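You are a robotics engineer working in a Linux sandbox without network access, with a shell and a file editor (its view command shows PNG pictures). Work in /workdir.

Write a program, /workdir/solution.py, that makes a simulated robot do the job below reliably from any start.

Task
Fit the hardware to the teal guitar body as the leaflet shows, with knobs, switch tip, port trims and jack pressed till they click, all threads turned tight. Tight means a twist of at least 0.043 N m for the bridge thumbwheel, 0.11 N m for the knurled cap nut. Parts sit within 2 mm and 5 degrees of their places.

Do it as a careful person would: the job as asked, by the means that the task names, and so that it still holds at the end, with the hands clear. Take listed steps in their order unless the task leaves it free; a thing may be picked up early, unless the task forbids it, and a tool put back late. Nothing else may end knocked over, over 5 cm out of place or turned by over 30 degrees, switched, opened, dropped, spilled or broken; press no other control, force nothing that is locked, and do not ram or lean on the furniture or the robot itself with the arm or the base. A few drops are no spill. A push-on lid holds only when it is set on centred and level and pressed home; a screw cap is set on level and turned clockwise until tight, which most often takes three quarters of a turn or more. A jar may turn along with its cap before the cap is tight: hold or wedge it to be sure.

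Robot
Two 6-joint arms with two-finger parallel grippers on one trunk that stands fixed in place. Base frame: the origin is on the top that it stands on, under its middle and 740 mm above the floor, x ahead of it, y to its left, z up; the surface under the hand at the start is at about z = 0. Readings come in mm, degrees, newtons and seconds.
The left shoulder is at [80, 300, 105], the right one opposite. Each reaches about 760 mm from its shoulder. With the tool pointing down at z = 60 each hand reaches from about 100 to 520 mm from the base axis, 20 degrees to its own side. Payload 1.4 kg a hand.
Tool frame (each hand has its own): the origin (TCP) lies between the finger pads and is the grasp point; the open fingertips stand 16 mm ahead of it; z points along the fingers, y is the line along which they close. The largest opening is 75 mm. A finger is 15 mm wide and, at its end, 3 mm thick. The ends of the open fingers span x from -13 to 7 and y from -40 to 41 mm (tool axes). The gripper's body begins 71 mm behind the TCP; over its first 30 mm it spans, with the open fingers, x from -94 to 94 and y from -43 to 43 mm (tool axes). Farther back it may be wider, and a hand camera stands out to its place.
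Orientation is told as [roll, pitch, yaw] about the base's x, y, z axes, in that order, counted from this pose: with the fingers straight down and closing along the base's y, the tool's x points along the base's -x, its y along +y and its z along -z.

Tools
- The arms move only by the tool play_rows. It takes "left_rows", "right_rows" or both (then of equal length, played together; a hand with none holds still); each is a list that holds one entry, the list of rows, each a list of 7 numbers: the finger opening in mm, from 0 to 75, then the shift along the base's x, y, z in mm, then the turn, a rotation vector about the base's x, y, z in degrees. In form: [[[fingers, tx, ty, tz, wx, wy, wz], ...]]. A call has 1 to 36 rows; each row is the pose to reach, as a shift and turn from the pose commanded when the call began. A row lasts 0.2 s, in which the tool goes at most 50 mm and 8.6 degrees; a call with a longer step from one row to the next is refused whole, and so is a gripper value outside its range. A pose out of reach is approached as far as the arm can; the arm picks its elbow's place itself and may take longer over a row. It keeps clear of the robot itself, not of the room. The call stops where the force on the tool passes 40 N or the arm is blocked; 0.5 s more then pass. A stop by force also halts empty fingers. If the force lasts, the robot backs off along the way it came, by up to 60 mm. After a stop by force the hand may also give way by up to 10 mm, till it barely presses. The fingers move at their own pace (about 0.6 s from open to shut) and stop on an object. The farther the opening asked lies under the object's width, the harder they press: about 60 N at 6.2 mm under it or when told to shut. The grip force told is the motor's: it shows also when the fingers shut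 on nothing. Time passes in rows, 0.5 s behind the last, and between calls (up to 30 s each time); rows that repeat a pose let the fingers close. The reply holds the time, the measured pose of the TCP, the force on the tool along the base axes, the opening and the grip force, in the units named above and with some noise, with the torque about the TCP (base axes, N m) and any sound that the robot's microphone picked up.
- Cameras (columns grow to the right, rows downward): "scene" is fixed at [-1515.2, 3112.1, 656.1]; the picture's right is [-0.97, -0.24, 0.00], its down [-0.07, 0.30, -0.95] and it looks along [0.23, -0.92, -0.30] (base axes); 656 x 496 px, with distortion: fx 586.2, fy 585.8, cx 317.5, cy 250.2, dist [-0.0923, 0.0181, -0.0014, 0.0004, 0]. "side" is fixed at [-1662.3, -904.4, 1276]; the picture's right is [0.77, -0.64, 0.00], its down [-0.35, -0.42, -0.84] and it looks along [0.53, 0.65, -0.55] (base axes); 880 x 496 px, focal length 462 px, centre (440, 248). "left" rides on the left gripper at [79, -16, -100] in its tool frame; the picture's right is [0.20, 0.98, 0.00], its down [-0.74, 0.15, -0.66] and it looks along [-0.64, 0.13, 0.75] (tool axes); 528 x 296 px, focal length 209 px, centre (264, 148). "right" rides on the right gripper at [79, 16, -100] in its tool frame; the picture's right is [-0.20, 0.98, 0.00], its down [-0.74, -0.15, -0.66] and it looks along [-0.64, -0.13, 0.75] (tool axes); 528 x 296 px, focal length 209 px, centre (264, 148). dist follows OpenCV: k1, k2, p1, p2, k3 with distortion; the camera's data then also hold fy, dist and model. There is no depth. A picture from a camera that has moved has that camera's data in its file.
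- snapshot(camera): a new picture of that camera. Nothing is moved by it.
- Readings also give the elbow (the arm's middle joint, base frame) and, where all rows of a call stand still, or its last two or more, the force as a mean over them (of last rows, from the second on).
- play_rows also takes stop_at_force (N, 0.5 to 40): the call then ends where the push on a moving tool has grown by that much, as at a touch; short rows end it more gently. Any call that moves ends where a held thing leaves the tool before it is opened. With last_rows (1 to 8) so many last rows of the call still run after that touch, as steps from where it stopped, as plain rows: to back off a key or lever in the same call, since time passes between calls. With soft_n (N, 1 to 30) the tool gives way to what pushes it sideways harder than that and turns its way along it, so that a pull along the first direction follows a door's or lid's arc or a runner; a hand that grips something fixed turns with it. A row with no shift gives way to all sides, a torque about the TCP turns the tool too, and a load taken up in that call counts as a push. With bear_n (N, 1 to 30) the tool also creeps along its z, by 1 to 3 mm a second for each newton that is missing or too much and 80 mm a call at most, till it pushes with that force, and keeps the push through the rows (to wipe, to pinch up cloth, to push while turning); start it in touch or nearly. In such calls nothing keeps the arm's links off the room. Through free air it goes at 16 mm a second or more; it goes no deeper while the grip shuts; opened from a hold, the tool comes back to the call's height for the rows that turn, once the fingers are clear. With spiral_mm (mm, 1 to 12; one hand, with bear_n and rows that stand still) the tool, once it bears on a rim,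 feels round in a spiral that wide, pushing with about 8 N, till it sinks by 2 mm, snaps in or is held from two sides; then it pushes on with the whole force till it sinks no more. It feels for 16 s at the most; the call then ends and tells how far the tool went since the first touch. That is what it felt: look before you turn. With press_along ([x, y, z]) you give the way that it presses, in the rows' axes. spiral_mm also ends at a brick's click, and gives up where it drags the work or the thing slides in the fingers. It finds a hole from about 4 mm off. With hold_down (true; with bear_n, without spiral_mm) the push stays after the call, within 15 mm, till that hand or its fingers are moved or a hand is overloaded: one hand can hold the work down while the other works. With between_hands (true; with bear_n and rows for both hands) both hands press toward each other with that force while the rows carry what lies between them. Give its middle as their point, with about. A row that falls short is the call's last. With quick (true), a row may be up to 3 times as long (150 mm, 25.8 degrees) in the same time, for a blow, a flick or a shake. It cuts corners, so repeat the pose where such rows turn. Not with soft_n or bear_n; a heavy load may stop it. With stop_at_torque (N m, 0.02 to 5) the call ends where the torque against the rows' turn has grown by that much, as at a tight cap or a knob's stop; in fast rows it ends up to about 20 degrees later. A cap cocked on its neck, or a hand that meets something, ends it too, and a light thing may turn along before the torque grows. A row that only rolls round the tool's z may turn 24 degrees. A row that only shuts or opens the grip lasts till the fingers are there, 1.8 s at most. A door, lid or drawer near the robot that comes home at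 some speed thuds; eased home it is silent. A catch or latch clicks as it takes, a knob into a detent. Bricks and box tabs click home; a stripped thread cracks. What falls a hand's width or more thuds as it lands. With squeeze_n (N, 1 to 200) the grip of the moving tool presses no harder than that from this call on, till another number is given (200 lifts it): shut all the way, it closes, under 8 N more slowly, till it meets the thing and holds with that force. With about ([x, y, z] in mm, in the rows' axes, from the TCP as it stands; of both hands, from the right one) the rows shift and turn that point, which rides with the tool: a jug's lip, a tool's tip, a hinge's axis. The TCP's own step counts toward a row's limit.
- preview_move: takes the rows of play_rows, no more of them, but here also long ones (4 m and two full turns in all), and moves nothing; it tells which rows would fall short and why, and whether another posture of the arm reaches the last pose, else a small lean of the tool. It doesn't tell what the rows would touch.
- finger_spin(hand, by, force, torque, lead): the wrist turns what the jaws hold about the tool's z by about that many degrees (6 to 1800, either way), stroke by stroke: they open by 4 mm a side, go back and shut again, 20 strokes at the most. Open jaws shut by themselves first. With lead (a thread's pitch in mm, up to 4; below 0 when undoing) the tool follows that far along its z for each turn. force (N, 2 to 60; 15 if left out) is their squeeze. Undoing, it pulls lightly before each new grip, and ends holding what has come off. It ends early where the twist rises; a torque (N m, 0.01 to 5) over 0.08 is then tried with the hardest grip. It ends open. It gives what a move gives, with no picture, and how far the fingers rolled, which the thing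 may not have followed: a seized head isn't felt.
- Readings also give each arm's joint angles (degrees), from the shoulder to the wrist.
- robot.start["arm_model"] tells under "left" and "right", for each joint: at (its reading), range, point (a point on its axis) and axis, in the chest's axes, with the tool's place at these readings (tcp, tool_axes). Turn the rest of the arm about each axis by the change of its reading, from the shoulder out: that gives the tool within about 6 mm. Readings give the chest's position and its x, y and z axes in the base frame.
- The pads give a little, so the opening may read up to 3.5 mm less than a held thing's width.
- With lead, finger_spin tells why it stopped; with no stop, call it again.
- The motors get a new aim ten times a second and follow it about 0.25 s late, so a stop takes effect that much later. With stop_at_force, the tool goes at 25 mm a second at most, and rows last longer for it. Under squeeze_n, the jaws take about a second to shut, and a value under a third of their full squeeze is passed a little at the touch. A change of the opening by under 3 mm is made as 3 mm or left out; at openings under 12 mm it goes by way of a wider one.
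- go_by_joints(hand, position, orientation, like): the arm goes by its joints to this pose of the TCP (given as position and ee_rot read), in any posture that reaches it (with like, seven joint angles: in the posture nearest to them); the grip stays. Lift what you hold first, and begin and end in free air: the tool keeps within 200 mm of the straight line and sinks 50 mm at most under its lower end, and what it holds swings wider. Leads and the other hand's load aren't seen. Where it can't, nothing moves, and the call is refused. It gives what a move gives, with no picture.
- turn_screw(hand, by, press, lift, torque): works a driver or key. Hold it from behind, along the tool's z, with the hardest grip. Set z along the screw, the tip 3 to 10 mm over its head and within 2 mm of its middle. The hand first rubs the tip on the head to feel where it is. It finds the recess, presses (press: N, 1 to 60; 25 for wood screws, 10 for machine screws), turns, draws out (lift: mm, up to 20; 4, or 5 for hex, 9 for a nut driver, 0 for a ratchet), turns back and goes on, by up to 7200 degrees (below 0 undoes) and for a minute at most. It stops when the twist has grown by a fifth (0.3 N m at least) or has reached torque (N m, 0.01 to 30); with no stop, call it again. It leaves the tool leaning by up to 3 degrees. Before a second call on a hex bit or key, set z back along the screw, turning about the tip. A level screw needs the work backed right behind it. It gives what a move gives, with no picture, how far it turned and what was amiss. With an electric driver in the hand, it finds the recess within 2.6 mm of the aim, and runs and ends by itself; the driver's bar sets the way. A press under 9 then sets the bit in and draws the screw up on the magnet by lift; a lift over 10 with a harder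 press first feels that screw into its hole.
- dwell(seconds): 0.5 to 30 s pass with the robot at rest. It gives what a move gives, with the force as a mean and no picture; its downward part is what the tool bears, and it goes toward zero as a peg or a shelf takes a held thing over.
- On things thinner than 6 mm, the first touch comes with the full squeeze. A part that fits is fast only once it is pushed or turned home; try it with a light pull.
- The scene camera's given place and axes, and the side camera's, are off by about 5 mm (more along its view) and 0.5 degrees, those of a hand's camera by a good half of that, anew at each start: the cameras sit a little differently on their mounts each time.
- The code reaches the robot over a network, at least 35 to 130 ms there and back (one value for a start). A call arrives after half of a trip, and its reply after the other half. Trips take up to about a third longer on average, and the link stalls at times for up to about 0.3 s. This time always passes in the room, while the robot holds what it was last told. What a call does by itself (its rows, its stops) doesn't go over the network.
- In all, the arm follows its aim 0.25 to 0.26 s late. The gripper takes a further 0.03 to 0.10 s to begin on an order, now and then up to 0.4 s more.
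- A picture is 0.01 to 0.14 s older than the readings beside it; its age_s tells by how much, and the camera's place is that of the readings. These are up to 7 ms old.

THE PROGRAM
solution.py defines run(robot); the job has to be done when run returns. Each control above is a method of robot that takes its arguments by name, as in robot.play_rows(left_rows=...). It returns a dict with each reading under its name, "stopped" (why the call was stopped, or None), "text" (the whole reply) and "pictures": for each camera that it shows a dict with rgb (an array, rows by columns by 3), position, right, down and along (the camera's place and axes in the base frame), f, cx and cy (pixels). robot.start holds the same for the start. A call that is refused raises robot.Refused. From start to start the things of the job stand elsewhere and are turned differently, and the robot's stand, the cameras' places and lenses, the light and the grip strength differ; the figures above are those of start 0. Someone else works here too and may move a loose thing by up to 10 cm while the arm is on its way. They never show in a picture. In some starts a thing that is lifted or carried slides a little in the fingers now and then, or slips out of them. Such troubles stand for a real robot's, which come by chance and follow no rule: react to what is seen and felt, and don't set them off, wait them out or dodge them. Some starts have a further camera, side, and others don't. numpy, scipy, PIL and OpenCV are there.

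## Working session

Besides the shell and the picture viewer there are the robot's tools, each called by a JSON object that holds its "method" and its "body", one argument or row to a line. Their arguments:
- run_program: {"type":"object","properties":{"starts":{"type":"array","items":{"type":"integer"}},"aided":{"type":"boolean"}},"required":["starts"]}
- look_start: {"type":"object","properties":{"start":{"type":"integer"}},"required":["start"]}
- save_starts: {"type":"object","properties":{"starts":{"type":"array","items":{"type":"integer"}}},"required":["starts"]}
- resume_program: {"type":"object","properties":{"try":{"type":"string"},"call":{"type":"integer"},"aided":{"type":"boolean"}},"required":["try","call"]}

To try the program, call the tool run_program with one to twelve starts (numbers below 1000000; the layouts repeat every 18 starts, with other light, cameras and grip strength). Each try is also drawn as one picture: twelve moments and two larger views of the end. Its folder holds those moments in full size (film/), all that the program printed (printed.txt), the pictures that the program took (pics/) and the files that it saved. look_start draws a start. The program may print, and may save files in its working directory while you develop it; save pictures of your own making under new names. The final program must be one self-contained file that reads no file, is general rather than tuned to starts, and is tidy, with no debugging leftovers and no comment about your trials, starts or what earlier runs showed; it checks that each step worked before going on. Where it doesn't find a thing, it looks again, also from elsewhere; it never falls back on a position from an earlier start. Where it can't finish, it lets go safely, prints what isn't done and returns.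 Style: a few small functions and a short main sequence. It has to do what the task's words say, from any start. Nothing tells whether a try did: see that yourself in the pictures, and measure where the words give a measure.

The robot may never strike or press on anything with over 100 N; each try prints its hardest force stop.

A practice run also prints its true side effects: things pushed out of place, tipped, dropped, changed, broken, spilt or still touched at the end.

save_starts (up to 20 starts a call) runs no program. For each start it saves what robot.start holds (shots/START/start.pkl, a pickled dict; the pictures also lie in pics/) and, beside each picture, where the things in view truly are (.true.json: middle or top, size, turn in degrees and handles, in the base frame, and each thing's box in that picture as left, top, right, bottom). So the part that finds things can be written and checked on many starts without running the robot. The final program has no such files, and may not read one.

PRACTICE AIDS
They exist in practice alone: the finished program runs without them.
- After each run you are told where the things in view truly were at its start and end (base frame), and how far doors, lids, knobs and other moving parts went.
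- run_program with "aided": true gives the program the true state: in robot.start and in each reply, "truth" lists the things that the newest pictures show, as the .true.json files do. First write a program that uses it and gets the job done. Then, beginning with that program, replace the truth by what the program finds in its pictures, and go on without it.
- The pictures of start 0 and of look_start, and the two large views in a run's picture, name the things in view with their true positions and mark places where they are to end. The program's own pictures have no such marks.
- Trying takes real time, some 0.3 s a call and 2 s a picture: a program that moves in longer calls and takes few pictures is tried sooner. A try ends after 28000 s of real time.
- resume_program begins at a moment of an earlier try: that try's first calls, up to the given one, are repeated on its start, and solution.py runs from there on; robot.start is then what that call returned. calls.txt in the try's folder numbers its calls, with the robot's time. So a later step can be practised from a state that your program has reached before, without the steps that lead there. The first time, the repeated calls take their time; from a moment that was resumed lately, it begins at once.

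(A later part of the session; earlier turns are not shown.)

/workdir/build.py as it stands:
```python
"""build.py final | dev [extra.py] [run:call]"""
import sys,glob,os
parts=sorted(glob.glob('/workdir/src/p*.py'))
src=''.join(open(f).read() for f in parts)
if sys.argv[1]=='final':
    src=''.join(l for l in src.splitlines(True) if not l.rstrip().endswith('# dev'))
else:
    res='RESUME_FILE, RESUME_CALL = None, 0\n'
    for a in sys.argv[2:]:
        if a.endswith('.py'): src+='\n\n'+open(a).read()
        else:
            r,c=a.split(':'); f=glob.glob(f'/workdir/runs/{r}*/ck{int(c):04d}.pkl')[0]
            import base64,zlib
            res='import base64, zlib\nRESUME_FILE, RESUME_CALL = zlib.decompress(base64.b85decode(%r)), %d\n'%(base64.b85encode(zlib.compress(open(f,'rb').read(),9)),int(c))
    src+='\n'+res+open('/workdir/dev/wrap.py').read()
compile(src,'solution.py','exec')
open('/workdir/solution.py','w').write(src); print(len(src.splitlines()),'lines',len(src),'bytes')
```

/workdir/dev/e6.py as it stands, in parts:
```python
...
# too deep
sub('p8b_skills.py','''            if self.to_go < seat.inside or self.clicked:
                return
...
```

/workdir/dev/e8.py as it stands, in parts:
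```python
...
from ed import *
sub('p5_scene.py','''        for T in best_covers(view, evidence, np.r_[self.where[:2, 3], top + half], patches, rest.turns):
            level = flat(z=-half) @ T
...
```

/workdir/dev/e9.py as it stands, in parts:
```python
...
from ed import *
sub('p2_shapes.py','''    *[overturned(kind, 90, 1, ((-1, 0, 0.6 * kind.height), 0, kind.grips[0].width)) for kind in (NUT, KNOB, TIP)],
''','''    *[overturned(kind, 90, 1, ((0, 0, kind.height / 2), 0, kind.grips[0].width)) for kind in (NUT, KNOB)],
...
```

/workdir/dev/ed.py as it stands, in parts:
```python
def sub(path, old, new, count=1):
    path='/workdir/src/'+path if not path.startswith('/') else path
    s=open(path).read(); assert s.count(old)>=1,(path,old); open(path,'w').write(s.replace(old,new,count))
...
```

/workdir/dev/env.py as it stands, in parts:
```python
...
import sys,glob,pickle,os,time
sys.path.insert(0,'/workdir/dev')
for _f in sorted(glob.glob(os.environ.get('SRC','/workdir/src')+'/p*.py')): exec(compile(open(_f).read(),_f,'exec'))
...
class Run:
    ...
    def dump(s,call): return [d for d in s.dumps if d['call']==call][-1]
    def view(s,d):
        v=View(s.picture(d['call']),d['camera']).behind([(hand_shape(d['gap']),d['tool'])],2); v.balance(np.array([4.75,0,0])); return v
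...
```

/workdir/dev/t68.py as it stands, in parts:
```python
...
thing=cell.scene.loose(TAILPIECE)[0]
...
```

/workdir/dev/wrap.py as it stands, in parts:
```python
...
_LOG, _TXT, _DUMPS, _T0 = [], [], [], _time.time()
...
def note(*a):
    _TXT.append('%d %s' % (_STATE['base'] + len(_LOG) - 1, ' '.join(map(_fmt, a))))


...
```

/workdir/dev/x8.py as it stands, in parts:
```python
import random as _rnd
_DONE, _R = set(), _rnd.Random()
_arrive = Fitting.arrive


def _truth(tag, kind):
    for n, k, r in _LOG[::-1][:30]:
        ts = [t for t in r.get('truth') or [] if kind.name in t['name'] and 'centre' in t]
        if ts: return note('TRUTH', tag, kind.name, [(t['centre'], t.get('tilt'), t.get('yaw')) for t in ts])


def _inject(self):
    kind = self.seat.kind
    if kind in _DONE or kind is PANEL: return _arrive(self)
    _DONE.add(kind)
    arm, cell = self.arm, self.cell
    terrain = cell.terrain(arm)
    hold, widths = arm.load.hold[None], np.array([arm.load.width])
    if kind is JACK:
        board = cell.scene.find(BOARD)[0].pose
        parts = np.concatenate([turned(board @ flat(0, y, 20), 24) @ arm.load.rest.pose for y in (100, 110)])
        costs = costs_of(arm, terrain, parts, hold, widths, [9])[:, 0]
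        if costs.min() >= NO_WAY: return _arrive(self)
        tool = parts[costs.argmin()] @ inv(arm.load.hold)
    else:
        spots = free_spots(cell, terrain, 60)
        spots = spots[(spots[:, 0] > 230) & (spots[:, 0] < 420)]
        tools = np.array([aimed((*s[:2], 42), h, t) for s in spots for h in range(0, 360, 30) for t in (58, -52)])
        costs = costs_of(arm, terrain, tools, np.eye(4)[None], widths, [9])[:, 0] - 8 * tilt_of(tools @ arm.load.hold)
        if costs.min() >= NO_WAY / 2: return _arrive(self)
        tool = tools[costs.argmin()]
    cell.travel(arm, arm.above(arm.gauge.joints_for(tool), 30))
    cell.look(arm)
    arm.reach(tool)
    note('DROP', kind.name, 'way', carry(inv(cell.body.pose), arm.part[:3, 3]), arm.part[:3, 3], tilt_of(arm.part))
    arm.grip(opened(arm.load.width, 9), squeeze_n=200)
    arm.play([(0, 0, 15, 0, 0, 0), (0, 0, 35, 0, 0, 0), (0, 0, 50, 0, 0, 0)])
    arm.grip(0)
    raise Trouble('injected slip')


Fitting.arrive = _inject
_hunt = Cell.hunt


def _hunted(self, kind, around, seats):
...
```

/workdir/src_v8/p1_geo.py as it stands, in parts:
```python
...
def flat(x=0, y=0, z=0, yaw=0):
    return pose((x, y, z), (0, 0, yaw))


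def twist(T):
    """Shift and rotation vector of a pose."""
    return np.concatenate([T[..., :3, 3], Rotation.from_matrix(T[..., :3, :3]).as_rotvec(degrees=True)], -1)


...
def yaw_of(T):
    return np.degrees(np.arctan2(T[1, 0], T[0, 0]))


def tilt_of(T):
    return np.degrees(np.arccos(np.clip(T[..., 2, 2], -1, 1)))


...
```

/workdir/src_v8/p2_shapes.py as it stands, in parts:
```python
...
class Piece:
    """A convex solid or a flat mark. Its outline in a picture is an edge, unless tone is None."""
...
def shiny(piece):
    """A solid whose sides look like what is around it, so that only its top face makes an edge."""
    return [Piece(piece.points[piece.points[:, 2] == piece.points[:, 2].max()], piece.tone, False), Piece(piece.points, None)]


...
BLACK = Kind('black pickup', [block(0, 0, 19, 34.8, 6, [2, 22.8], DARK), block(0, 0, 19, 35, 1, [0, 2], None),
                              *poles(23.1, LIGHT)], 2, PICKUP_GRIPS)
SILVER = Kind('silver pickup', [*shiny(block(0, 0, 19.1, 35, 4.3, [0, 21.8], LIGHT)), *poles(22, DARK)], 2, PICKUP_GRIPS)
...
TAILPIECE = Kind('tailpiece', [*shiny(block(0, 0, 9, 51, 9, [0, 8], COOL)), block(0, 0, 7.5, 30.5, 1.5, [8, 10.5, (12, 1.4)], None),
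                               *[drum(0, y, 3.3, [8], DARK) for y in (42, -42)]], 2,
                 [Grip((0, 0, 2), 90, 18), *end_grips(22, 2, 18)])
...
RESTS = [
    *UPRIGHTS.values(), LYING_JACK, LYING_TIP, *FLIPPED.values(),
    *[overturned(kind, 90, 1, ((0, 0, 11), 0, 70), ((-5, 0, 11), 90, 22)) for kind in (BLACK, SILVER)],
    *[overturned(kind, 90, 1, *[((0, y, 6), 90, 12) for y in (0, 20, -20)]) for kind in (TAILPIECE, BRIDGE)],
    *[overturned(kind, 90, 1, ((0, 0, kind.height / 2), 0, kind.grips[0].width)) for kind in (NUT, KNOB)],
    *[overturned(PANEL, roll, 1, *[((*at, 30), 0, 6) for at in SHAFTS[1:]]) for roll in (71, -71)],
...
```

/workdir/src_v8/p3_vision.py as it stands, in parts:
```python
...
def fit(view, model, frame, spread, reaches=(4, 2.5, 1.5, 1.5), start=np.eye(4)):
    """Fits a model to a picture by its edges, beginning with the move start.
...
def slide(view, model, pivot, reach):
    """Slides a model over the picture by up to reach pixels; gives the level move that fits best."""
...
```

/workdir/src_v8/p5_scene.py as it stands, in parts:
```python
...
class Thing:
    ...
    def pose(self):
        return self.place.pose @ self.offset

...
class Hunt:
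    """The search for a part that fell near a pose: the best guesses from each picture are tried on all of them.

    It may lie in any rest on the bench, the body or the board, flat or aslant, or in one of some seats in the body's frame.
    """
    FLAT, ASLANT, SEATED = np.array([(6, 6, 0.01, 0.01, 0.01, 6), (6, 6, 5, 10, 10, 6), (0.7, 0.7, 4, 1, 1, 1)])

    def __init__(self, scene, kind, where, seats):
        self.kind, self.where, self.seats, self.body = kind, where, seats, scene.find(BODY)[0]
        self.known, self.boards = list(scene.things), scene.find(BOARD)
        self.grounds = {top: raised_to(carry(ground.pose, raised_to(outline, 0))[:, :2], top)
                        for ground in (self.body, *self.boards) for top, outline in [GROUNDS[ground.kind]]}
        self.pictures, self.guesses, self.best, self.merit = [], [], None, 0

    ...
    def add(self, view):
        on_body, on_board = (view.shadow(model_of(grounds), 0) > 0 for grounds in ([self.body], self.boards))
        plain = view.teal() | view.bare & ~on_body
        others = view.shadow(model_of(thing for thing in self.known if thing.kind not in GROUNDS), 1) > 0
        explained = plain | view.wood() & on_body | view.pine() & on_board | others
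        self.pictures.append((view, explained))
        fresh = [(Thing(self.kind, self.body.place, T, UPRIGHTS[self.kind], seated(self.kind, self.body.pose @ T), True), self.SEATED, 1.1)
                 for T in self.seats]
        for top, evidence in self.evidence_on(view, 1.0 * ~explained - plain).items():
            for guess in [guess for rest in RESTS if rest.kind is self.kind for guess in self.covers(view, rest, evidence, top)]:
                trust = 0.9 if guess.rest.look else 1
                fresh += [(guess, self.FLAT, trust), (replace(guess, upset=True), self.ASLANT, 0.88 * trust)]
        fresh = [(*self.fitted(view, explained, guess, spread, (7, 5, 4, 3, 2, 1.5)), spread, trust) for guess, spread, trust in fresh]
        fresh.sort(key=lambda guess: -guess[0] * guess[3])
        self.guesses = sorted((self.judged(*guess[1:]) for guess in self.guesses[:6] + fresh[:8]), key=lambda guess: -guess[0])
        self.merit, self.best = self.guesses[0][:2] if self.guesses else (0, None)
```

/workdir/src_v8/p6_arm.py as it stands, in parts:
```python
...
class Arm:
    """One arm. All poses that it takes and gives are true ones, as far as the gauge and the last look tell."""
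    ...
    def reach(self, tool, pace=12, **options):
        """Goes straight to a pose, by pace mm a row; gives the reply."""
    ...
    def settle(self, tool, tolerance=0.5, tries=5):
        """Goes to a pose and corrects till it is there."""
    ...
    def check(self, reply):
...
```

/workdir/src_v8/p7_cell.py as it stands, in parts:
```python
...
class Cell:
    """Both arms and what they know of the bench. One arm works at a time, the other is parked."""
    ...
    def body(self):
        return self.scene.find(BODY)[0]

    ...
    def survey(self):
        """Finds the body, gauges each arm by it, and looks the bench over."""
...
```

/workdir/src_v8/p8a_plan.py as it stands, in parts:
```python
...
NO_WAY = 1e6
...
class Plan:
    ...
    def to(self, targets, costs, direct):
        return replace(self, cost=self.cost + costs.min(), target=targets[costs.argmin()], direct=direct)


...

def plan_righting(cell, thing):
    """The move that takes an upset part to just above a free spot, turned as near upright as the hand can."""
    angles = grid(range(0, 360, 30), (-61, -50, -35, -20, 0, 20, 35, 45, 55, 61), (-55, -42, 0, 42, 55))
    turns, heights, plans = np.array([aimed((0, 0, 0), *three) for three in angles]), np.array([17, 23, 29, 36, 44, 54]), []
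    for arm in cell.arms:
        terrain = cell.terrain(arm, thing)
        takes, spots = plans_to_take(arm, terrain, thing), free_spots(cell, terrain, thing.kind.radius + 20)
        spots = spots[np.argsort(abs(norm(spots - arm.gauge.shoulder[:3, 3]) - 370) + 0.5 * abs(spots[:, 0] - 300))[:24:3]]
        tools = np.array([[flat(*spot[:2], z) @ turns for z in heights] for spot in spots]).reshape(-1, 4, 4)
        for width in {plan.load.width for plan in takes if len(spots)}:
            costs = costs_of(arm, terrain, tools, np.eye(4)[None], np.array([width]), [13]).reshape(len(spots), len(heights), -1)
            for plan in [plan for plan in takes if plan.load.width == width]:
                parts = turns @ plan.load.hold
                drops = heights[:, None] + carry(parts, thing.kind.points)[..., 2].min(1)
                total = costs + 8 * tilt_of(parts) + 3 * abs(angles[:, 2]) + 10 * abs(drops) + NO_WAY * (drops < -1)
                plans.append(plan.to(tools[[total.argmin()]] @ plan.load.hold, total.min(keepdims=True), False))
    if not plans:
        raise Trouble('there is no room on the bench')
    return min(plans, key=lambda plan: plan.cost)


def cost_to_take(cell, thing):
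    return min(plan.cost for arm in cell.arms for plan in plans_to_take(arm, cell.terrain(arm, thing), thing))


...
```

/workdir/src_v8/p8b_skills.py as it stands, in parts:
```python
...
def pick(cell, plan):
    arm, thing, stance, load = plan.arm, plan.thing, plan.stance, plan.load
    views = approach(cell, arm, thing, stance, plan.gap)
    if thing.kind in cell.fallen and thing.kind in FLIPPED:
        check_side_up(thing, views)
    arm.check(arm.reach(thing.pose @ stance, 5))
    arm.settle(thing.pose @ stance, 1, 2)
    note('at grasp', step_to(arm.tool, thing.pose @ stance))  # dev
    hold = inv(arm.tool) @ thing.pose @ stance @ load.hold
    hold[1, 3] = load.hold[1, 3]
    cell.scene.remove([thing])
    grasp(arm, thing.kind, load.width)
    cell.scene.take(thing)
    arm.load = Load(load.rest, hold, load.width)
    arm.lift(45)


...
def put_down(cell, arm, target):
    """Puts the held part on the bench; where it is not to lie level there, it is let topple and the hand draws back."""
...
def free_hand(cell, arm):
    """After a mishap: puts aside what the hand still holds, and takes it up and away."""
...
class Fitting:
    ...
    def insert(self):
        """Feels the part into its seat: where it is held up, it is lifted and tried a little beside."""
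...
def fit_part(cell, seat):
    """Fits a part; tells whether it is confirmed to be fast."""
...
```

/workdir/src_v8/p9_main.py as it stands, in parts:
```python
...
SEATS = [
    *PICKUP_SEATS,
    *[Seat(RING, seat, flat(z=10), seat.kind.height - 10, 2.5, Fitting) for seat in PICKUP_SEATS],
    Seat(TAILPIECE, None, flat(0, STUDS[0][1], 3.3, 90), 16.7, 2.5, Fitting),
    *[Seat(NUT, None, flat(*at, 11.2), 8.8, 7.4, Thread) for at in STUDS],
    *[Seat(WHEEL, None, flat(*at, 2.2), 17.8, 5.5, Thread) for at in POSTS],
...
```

```bash
cd /workdir; python3 - <<'E'
import glob,re,collections,numpy as np
rows=[]
for f in sorted(glob.glob('/workdir/runs/03[24]_*/log.txt')+glob.glob('/workdir/runs/029_*/log.txt')):
    cur=None
    for l in open(f):
        m=re.match(r'(\d+) PLAN ([a-z ]+) (left|right) (\S+) (True|False) (\S+) ([-\d.]+) ',l)
        if m: cur=dict(run=f.split('/')[-2],kind=m[2],cost=float(m[4]),lean=float(m[7]),z=None,n=0); rows.append(cur)
        m=re.match(r'\d+ PROBE [a-z ]+ \S+ \[\S+ \S+ (\S+)\]',l)
        if m and cur: cur['z']=-float(m[1])
        if ' TRY ' in l and cur: cur['n']+=1
rows=[r for r in rows if r['z']]
for lo,hi in((0,0.45),(0.45,0.55),(0.55,0.65),(0.65,0.75),(0.75,0.9),(0.9,1.01)):
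    s=[r for r in rows if lo<=r['z']<hi]; print(lo,hi,len(s),np.mean([r['n'] for r in s]).round(2) if s else '', sum(r['n']>5 for r in s))
for r in rows:
    if r['z']<0.6 or r['n']>5: print(r)
E
```

```text
0 0.45 8 4.38 2
0.45 0.55 29 2.52 3
0.55 0.65 16 1.19 0
0.65 0.75 38 1.74 2
0.75 0.9 460 2.17 28
0.9 1.01 187 1.83 8
{'run': '029_start102', 'kind': 'silver pickup', 'cost': 129.0, 'lean': 34.0, 'z': 0.5, 'n': 18}
{'run': '029_start102', 'kind': 'silver pickup', 'cost': 0.0, 'lean': 0.0, 'z': 0.95, 'n': 18}
{'run': '029_start103', 'kind': 'cap nut', 'cost': 86.0, 'lean': 28.0, 'z': 0.53, 'n': 1}
{'run': '029_start103', 'kind': 'large port trim', 'cost': 3.87, 'lean': 0.0, 'z': 0.86, 'n': 18}
{'run': '029_start104', 'kind': 'tailpiece', 'cost': 1.18, 'lean': 0.0, 'z': 0.84, 'n': 18}
{'run': '029_start105', 'kind': 'switch tip', 'cost': 100.6, 'lean': 28.0, 'z': 0.5, 'n': 3}
{'run': '029_start105', 'kind': 'knob', 'cost': 56.3, 'lean': 20.0, 'z': 0.96, 'n': 17}
{'run': '029_start105', 'kind': 'knob', 'cost': 0.03, 'lean': 0.01, 'z': 0.83, 'n': 18}
{'run': '029_start105', 'kind': 'jack', 'cost': 118.5, 'lean': 41.5, 'z': 0.99, 'n': 18}
{'run': '029_start105', 'kind': 'small port trim', 'cost': 8.46, 'lean': 0.0, 'z': 0.84, 'n': 18}
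{'run': '029_start106', 'kind': 'small port trim', 'cost': 97.0, 'lean': 28.0, 'z': 0.54, 'n': 1}
{'run': '029_start107', 'kind': 'black pickup', 'cost': 105.3, 'lean': 28.0, 'z': 0.55, 'n': 2}
{'run': '029_start107', 'kind': 'pickup ring', 'cost': 29.0, 'lean': 14.0, 'z': 0.67, 'n': 18}
{'run': '029_start108', 'kind': 'large port trim', 'cost': 105.1, 'lean': 28.0, 'z': 0.54, 'n': 1}
{'run': '029_start108', 'kind': 'small port trim', 'cost': 83.9, 'lean': 28.0, 'z': 0.55, 'n': 1}
{'run': '029_start109', 'kind': 'jack', 'cost': 161.9, 'lean': 33.5, 'z': 1.0, 'n': 18}
{'run': '029_start109', 'kind': 'small port trim', 'cost': 88.2, 'lean': 28.0, 'z': 0.51, 'n': 3}
{'run': '029_start109', 'kind': 'small port trim', 'cost': 6.93, 'lean': 0.0, 'z': 0.85, 'n': 18}
{'run': '029_start110', 'kind': 'jack', 'cost': 192.1, 'lean': 39.5, 'z': 0.38, 'n': 9}
{'run': '029_start112', 'kind': 'cap nut', 'cost': 97.4, 'lean': 28.0, 'z': 0.51, 'n': 1}
{'run': '029_start112', 'kind': 'switch tip', 'cost': 99.2, 'lean': 28.0, 'z': 0.49, 'n': 1}
{'run': '029_start112', 'kind': 'large port trim', 'cost': 130.8, 'lean': 34.0, 'z': 0.45, 'n': 1}
{'run': '029_start113', 'kind': 'pickup ring', 'cost': 103.8, 'lean': 28.0, 'z': 0.48, 'n': 1}
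{'run': '029_start113', 'kind': 'bridge', 'cost': 57.3, 'lean': 21.0, 'z': 0.58, 'n': 1}
{'run': '029_start113', 'kind': 'control panel', 'cost': 0.19, 'lean': 0.0, 'z': 0.86, 'n': 12}
{'run': '029_start113', 'kind': 'switch tip', 'cost': 104.9, 'lean': 28.0, 'z': 0.51, 'n': 11}
{'run': '029_start113', 'kind': 'jack', 'cost': 123.8, 'lean': 41.5, 'z': 0.99, 'n': 18}
{'run': '029_start113', 'kind': 'jack', 'cost': 123.7, 'lean': 41.5, 'z': 0.99, 'n': 18}
{'run': '032_start114', 'kind': 'pickup ring', 'cost': 93.0, 'lean': 28.0, 'z': 0.49, 'n': 1}
{'run': '032_start115', 'kind': 'small port trim', 'cost': 130.1, 'lean': 34.0, 'z': 0.46, 'n': 3}
{'run': '032_start117', 'kind': 'pickup ring', 'cost': 105.3, 'lean': 28.0, 'z': 0.5, 'n': 1}
{'run': '032_start117', 'kind': 'small port trim', 'cost': 135.5, 'lean': 34.0, 'z': 0.44, 'n': 1}
{'run': '032_start118', 'kind': 'large port trim', 'cost': 99.9, 'lean': 28.0, 'z': 0.53, 'n': 1}
{'run': '032_start119', 'kind': 'cap nut', 'cost': 4.01, 'lean': 0.0, 'z': 0.83, 'n': 18}
{'run': '032_start119', 'kind': 'cap nut', 'cost': 6.3, 'lean': 0.0, 'z': 0.83, 'n': 18}
{'run': '032_start119', 'kind': 'cap nut', 'cost': 3.93, 'lean': 0.0, 'z': 0.83, 'n': 18}
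{'run': '032_start119', 'kind': 'cap nut', 'cost': 3.91, 'lean': 0.0, 'z': 0.83, 'n': 18}
{'run': '032_start119', 'kind': 'cap nut', 'cost': 3.83, 'lean': 0.0, 'z': 0.83, 'n': 18}
{'run': '032_start119', 'kind': 'cap nut', 'cost': 3.83, 'lean': 0.0, 'z': 0.83, 'n': 18}
{'run': '032_start119', 'kind': 'cap nut', 'cost': 3.87, 'lean': 0.0, 'z': 0.84, 'n': 18}
{'run': '032_start119', 'kind': 'cap nut', 'cost': 0.19, 'lean': 0.0, 'z': 0.83, 'n': 18}
{'run': '032_start119', 'kind': 'cap nut', 'cost': 0.19, 'lean': 0.0, 'z': 0.83, 'n': 18}
{'run': '032_start119', 'kind': 'cap nut', 'cost': 0.18, 'lean': 0.0, 'z': 0.83, 'n': 18}
{'run': '032_start119', 'kind': 'cap nut', 'cost': 0.17, 'lean': 0.0, 'z': 0.83, 'n': 18}
{'run': '032_start119', 'kind': 'cap nut', 'cost': 0.16, 'lean': 0.0, 'z': 0.83, 'n': 18}
{'run': '032_start119', 'kind': 'cap nut', 'cost': 0.16, 'lean': 0.0, 'z': 0.83, 'n': 18}
{'run': '032_start119', 'kind': 'cap nut', 'cost': 0.16, 'lean': 0.0, 'z': 0.83, 'n': 18}
{'run': '032_start119', 'kind': 'cap nut', 'cost': 0.15, 'lean': 0.0, 'z': 0.83, 'n': 18}
{'run': '032_start119', 'kind': 'cap nut', 'cost': 0.15, 'lean': 0.0, 'z': 0.83, 'n': 18}
{'run': '032_start119', 'kind': 'cap nut', 'cost': 0.15, 'lean': 0.0, 'z': 0.83, 'n': 18}
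{'run': '032_start119', 'kind': 'cap nut', 'cost': 0.15, 'lean': 0.0, 'z': 0.83, 'n': 18}
{'run': '032_start119', 'kind': 'cap nut', 'cost': 0.15, 'lean': 0.0, 'z': 0.83, 'n': 18}
{'run': '032_start119', 'kind': 'cap nut', 'cost': 0.15, 'lean': 0.0, 'z': 0.83, 'n': 18}
{'run': '032_start119', 'kind': 'cap nut', 'cost': 0.15, 'lean': 0.0, 'z': 0.83, 'n': 18}
{'run': '032_start119', 'kind': 'cap nut', 'cost': 0.15, 'lean': 0.0, 'z': 0.83, 'n': 18}
{'run': '032_start120', 'kind': 'silver pickup', 'cost': 131.1, 'lean': 34.0, 'z': 0.4, 'n': 2}
{'run': '032_start121', 'kind': 'tailpiece', 'cost': 100.6, 'lean': 28.0, 'z': 0.51, 'n': 1}
{'run': '032_start122', 'kind': 'pickup ring', 'cost': 107.3, 'lean': 28.0, 'z': 0.48, 'n': 1}
{'run': '032_start122', 'kind': 'jack', 'cost': 112.8, 'lean': 41.5, 'z': 0.99, 'n': 18}
{'run': '032_start122', 'kind': 'jack', 'cost': 118.9, 'lean': 41.5, 'z': 0.99, 'n': 18}
{'run': '032_start123', 'kind': 'switch tip', 'cost': 100.4, 'lean': 28.0, 'z': 0.52, 'n': 1}
{'run': '032_start124', 'kind': 'small port trim', 'cost': 94.9, 'lean': 28.0, 'z': 0.54, 'n': 1}
{'run': '034_start126', 'kind': 'large port trim', 'cost': 106.9, 'lean': 28.0, 'z': 0.51, 'n': 1}
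{'run': '034_start126', 'kind': 'small port trim', 'cost': 87.0, 'lean': 28.0, 'z': 0.52, 'n': 1}
{'run': '034_start128', 'kind': 'thumbwheel', 'cost': 61.3, 'lean': 21.0, 'z': 0.59, 'n': 1}
{'run': '034_start128', 'kind': 'jack', 'cost': 196.2, 'lean': 39.5, 'z': 0.39, 'n': 0}
{'run': '034_start128', 'kind': 'jack', 'cost': 189.0, 'lean': 39.5, 'z': 0.38, 'n': 18}
{'run': '034_start130', 'kind': 'cap nut', 'cost': 95.2, 'lean': 28.0, 'z': 0.54, 'n': 2}
{'run': '034_start130', 'kind': 'switch tip', 'cost': 101.6, 'lean': 28.0, 'z': 0.5, 'n': 5}
{'run': '034_start130', 'kind': 'large port trim', 'cost': 128.9, 'lean': 34.0, 'z': 0.47, 'n': 1}
{'run': '034_start131', 'kind': 'pickup ring', 'cost': 101.8, 'lean': 28.0, 'z': 0.5, 'n': 1}
{'run': '034_start131', 'kind': 'bridge', 'cost': 55.8, 'lean': 21.0, 'z': 0.58, 'n': 1}
{'run': '034_start131', 'kind': 'switch tip', 'cost': 106.6, 'lean': 28.0, 'z': 0.51, 'n': 7}
{'run': '034_start132', 'kind': 'pickup ring', 'cost': 92.2, 'lean': 28.0, 'z': 0.48, 'n': 1}
{'run': '034_start133', 'kind': 'small port trim', 'cost': 133.0, 'lean': 34.0, 'z': 0.43, 'n': 1}
{'run': '034_start135', 'kind': 'silver pickup', 'cost': 24.0, 'lean': 14.0, 'z': 0.73, 'n': 8}
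{'run': '034_start135', 'kind': 'pickup ring', 'cost': 107.8, 'lean': 28.0, 'z': 0.48, 'n': 1}
{'run': '034_start135', 'kind': 'small port trim', 'cost': 139.2, 'lean': 34.0, 'z': 0.44, 'n': 1}
{'run': '034_start136', 'kind': 'bridge', 'cost': 71.4, 'lean': 21.0, 'z': 0.59, 'n': 1}
{'run': '034_start136', 'kind': 'large port trim', 'cost': 101.2, 'lean': 28.0, 'z': 0.53, 'n': 1}
{'run': '034_start137', 'kind': 'control panel', 'cost': 109.9, 'lean': 34.0, 'z': 0.3, 'n': 3}
```

```bash
cd /workdir; cat > /tmp/e.py <<'E'
import sys; sys.path.insert(0,'dev')
from ed import *
sub('p2_shapes.py','''    return [Piece(piece.points[piece.points[:, 2] == piece.points[:, 2].max()], piece.tone, False), Piece(piece.points, None)]
''','''    top = piece.points[piece.points[:, 2] > piece.points[:, 2].max() - 1]
    return [Piece(top, piece.tone, False), Piece(piece.points, None)]
''')
sub('p5_scene.py','''                trust = 0.9 if guess.rest.look else 1
''','''                trust = (0.9 if guess.rest.look else 1) + 0.02 * guess.pose[:2, 2] @ self.where[:2, 2]
''')
sub('p5_scene.py','''    It may lie in any rest on the bench, the body or the board, flat or aslant, or in one of some seats in the body's frame.
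''','''    It may lie in any rest on the bench, the body or the board, flat or aslant, or in one of some seats in the body's frame.
    Of two sides that look alike, it more likely fell to the one that the pose leans to.
''')
sub('p8b_skills.py','''    arm.check(arm.reach(thing.pose @ stance, 5))
    arm.settle(thing.pose @ stance, 1, 2)
''','''    try:
        arm.check(arm.reach(thing.pose @ stance, 5))
        arm.settle(thing.pose @ stance, 1, 2)
    except Trouble:
        arm.shunned.append(arm.joints)
        raise
''')
E
python3 /tmp/e.py; python3 - <<'E'
import sys; sys.path.insert(0,'/workdir/dev')
src=open('/workdir/src/p8a_plan.py').read()
a=src.index('def plan_righting'); b=src.index('def cost_to_take')
up=src[a:b].replace('def plan_righting(cell, thing)','def _plan_upset(cell, thing, want)').replace('8 * tilt_of(parts)','8 * abs(tilt_of(parts) - want)').replace('3 * abs(angles[:, 2])','0 * abs(angles[:, 2])').replace('10 * abs(drops)','10 * abs(drops - 6)')
x8=open('/workdir/dev/x8.py').read()
open('/workdir/dev/x9.py','w').write('''import random as _rnd
_DONE, _R = set(), _rnd.Random()
'''+up+'''
def _truth(tag, kind):
    names = {'bridge': 'gold bridge'}
    for n, k, r in _LOG[::-1][:30]:
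        ts = [t for t in r.get('truth') or [] if names.get(kind.name, kind.name) in t['name'] and 'centre' in t]
        if ts: return note('TRUTH', tag, kind.name, [(t['centre'], t.get('tilt'), t.get('yaw')) for t in ts])


_carry = carry_out


def carry_out(cell, plan, seat, host):
    if seat in _DONE: return _carry(cell, plan, seat, host)
    _DONE.add(seat)
    up = _plan_upset(cell, plan.thing, _R.choice([90, 115, 115]))
    if up.cost >= NO_WAY: return _carry(cell, plan, seat, host)
    note('DROP', seat.kind.name, tilt_of(up.target), up.target[:3, 3])
    cell.fallen.add(seat.kind)
    cell.fallen.discard(seat.kind)
    pick(cell, up)
    put_down(cell, up.arm, up.target)
    cell.fallen.add(seat.kind)
    return flat(*up.target[:3, 3])


_hunt = Cell.hunt


def _hunted(self, kind, around, seats):
    _hunt(self, kind, around, seats)
    _truth('after', kind)


Cell.hunt = _hunted
_play = Arm.play


def _capped(self, *a, **k):
    if len(_LOG) > 470: raise KeyError('call cap')
    return _play(self, *a, **k)


Arm.play = _capped


def trial(robot):
    cell = Cell(robot)
    cell.survey()
    _R.seed(round(float(cell.body.pose[1, 3]), 3))
    for kind in (SILVER, _R.choice([BLACK, TAILPIECE])):
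        seat = [s for s in SEATS if s.kind is kind][0]
        try:
            if not fit_part(cell, seat): print('unconfirmed', seat.kind.name)
        except Trouble as t:
            print('FAILED', t)
            for arm in cell.arms: free_hand(cell, arm)
        note('DONE', kind.name)
''')
E
cat dev/t72.py | head -40
cat > /tmp/t.py <<'E'
import sys; sys.path.insert(0,'/workdir/dev')
from env import *
R=Run('034_start127')
rest=[r for r in RESTS if r.kind is SILVER and r.look and r.turns==1][0]
print([ (p.points.min(0),p.points.max(0)) for p in rest.look])
for calls in ((165,167,169,171,173,175,177,179,181),(220,222,224,226,228,230)):
  T=[t[1] for t in R.dump(calls[-1])['things'] if t[0]=='silver pickup'][0]
  L=T@inv(rest.pose); L=flat(*L[:2,3],0,yaw_of(L))
  for c in calls:
    v=R.view(R.dump(c)); m=[(rest.look,L)]
    ma=fit(v,m,L,(6,6,0.01,0.01,0.01,6),(7,5,4,3,2,1.5),slide(v,m,L[:3,3],12))
    print(c,round(ma.support,2),ma.count,twist(inv(L)@ma.move@L)[[0,1,5]])
E
python3 /tmp/t.py; SRC=/workdir/src_v8 python3 /tmp/t.py
```

```text
import sys; sys.path.insert(0,'/workdir/dev')
from env import *
import re,collections
def cases(prefixes):
  for dd in sorted(d for p in prefixes for d in glob.glob(f'/workdir/runs/{p}*')):
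    R=Run(os.path.basename(dd)); L=open(dd+'/log.txt').read().split('\n')
    for i,l in enumerate(L):
        m=re.match(r'(\d+) DROP (.*) (seat|way) \[(.*?)\] \[(.*?)\]',l)
        if not m: continue
        c=int(m[1]); name=m[2]; w=np.array(m[5].split(),float)
        j=next(k for k in range(i,len(L)) if 'CHECKPOINT' in L[k] or 'END' in L[k]); end=int(L[j].split()[0])
        nxt=next((int(x.split()[0]) for x in L[i:j] if ' gripped' in x or 'SHOVE' in x),end)
        before=[t['centre'] for r in R.log[:c-R.base] for t in r[2].get('truth') or [] if SHORT.get(t['name'])==name and 'centre' in t]
        tr=None
        for r in R.log[c+4-R.base:end-R.base]:
            ts=[t for t in r[2].get('truth') or [] if SHORT.get(t['name'])==name and 'centre' in t and norm(np.subtract(t['centre'][:2],w[:2]))<170 and not any(norm(np.subtract(t['centre'],b))<3 for b in before)]
            if ts: tr=ts[0]; break
        if tr: yield dd[-2:],R,c,nxt,KINDS[name],w,tr
def things_of(d,kind,w):
    out=[]
    for n,T,loose,lv in d['things']:
        if n==kind.name and loose and norm(T[:2,3]-w[:2])<170: continue
        out.append(Thing(KINDS[n],Place(T),np.eye(4),None,None if lv is None else sunk(KINDS[n].shape,lv)))
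    return out
def seats_of(kind):
    def P(s): return (P(s.host) if s.host else np.eye(4))@s.offset
    return [P(s) for s in SEATS if s.kind is kind]
if __name__=='__main__':
  only=sys.argv[2:]; ims=[]
  for s,R,c,nxt,kind,w,tr in cases(sys.argv[1].split(',')):
    if only and f'{s}:{c}' not in only: continue
    t0=time.time(); n=0; H=None; out=[]
    for d in [d for d in R.dumps if c+3<d['call']<nxt and not d['load']][:25]:
        v=R.view(d); th=things_of(d,kind,w); body=[t for t in th if t.kind is BODY][0]
        sh=body.pose[:2,3]-(352,round((body.pose[1,3]-10.5)/100)*100+11.5); tp=np.r_[sh,0]+tr['centre']
        if not (v.shows(v.project(tp+grid([-12,12],[-12,12],[0]))).all() and norm(tp-v.camera[:3,3])<420): continue
        if not H:
            seats=[T for T in seats_of(kind) if not any(t.kind is kind and norm((body.pose@T)[:2,3]-t.pose[:2,3])<3 for t in th)][:1]
            sc=Scene([]); sc.things=th; H=Hunt(sc,kind,flat(*w),seats)
        TXT.clear(); H.add(v); n+=1; f=H.best
[(array([-11.  , -33.38,  37.26]), array([10.8 , 33.38, 38.2 ])), (array([-11., -35.,   0.]), array([10.8, 35. , 38.2]))]
165 0.92 93 [-3.96 -0.14 -0.66]
167 0.83 90 [-3.96  2.09 -0.18]
169 0.92 89 [-3.71  1.57 -0.15]
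171 0.92 70 [-3.93 -0.22 -0.53]
173 0.94 81 [-3.59  1.69  0.02]
175 0.94 128 [-4.13  0.94  0.02]
177 0.88 113 [-3.68  0.63  0.07]
179 0.86 145 [-4.3  -0.56  0.22]
181 0.75 137 [-2.83  0.21  0.58]
220 0.85 119 [ 0.05 -2.3  -0.72]
222 0.93 82 [ 0.24 -1.98 -0.58]
224 0.93 102 [ 0.5  -3.13 -0.49]
226 0.94 114 [-0.02 -2.89 -0.62]
228 0.95 136 [ 0.21 -2.87 -0.48]
230 0.88 152 [ 0.53 -2.74  0.07]
[(array([-11. , -30.7,  38.2]), array([10.8, 30.7, 38.2])), (array([-11., -35.,   0.]), array([10.8, 35. , 38.2]))]
165 0.87 87 [-3.27  2.6  -0.44]
167 0.85 84 [-3.43 -0.97 -0.25]
169 0.86 83 [-3.22 -1.25 -0.09]
171 0.88 66 [-3.37 -1.98 -0.29]
173 0.85 76 [-3.22 -0.63 -0.21]
175 0.86 121 [-3.92 -1.7   0.07]
177 0.89 107 [-3.25 -1.2   0.04]
179 0.81 136 [-3.18 -2.88  0.19]
181 0.72 129 [-0.23 -1.61  0.14]
220 0.83 109 [-0.26 -5.38 -0.73]
222 0.85 80 [-0.34  1.14 -0.52]
224 0.88 96 [ 0.12 -0.72 -0.44]
226 0.8 107 [-0.27 -1.77 -0.65]
228 0.87 129 [ 0.01 -0.09 -0.45]
230 0.84 144 [ 0.35 -3.77  0.01]
```

```bash
cd /workdir; python3 build.py dev dev/x9.py
```

```text
2695 lines 133763 bytes
```

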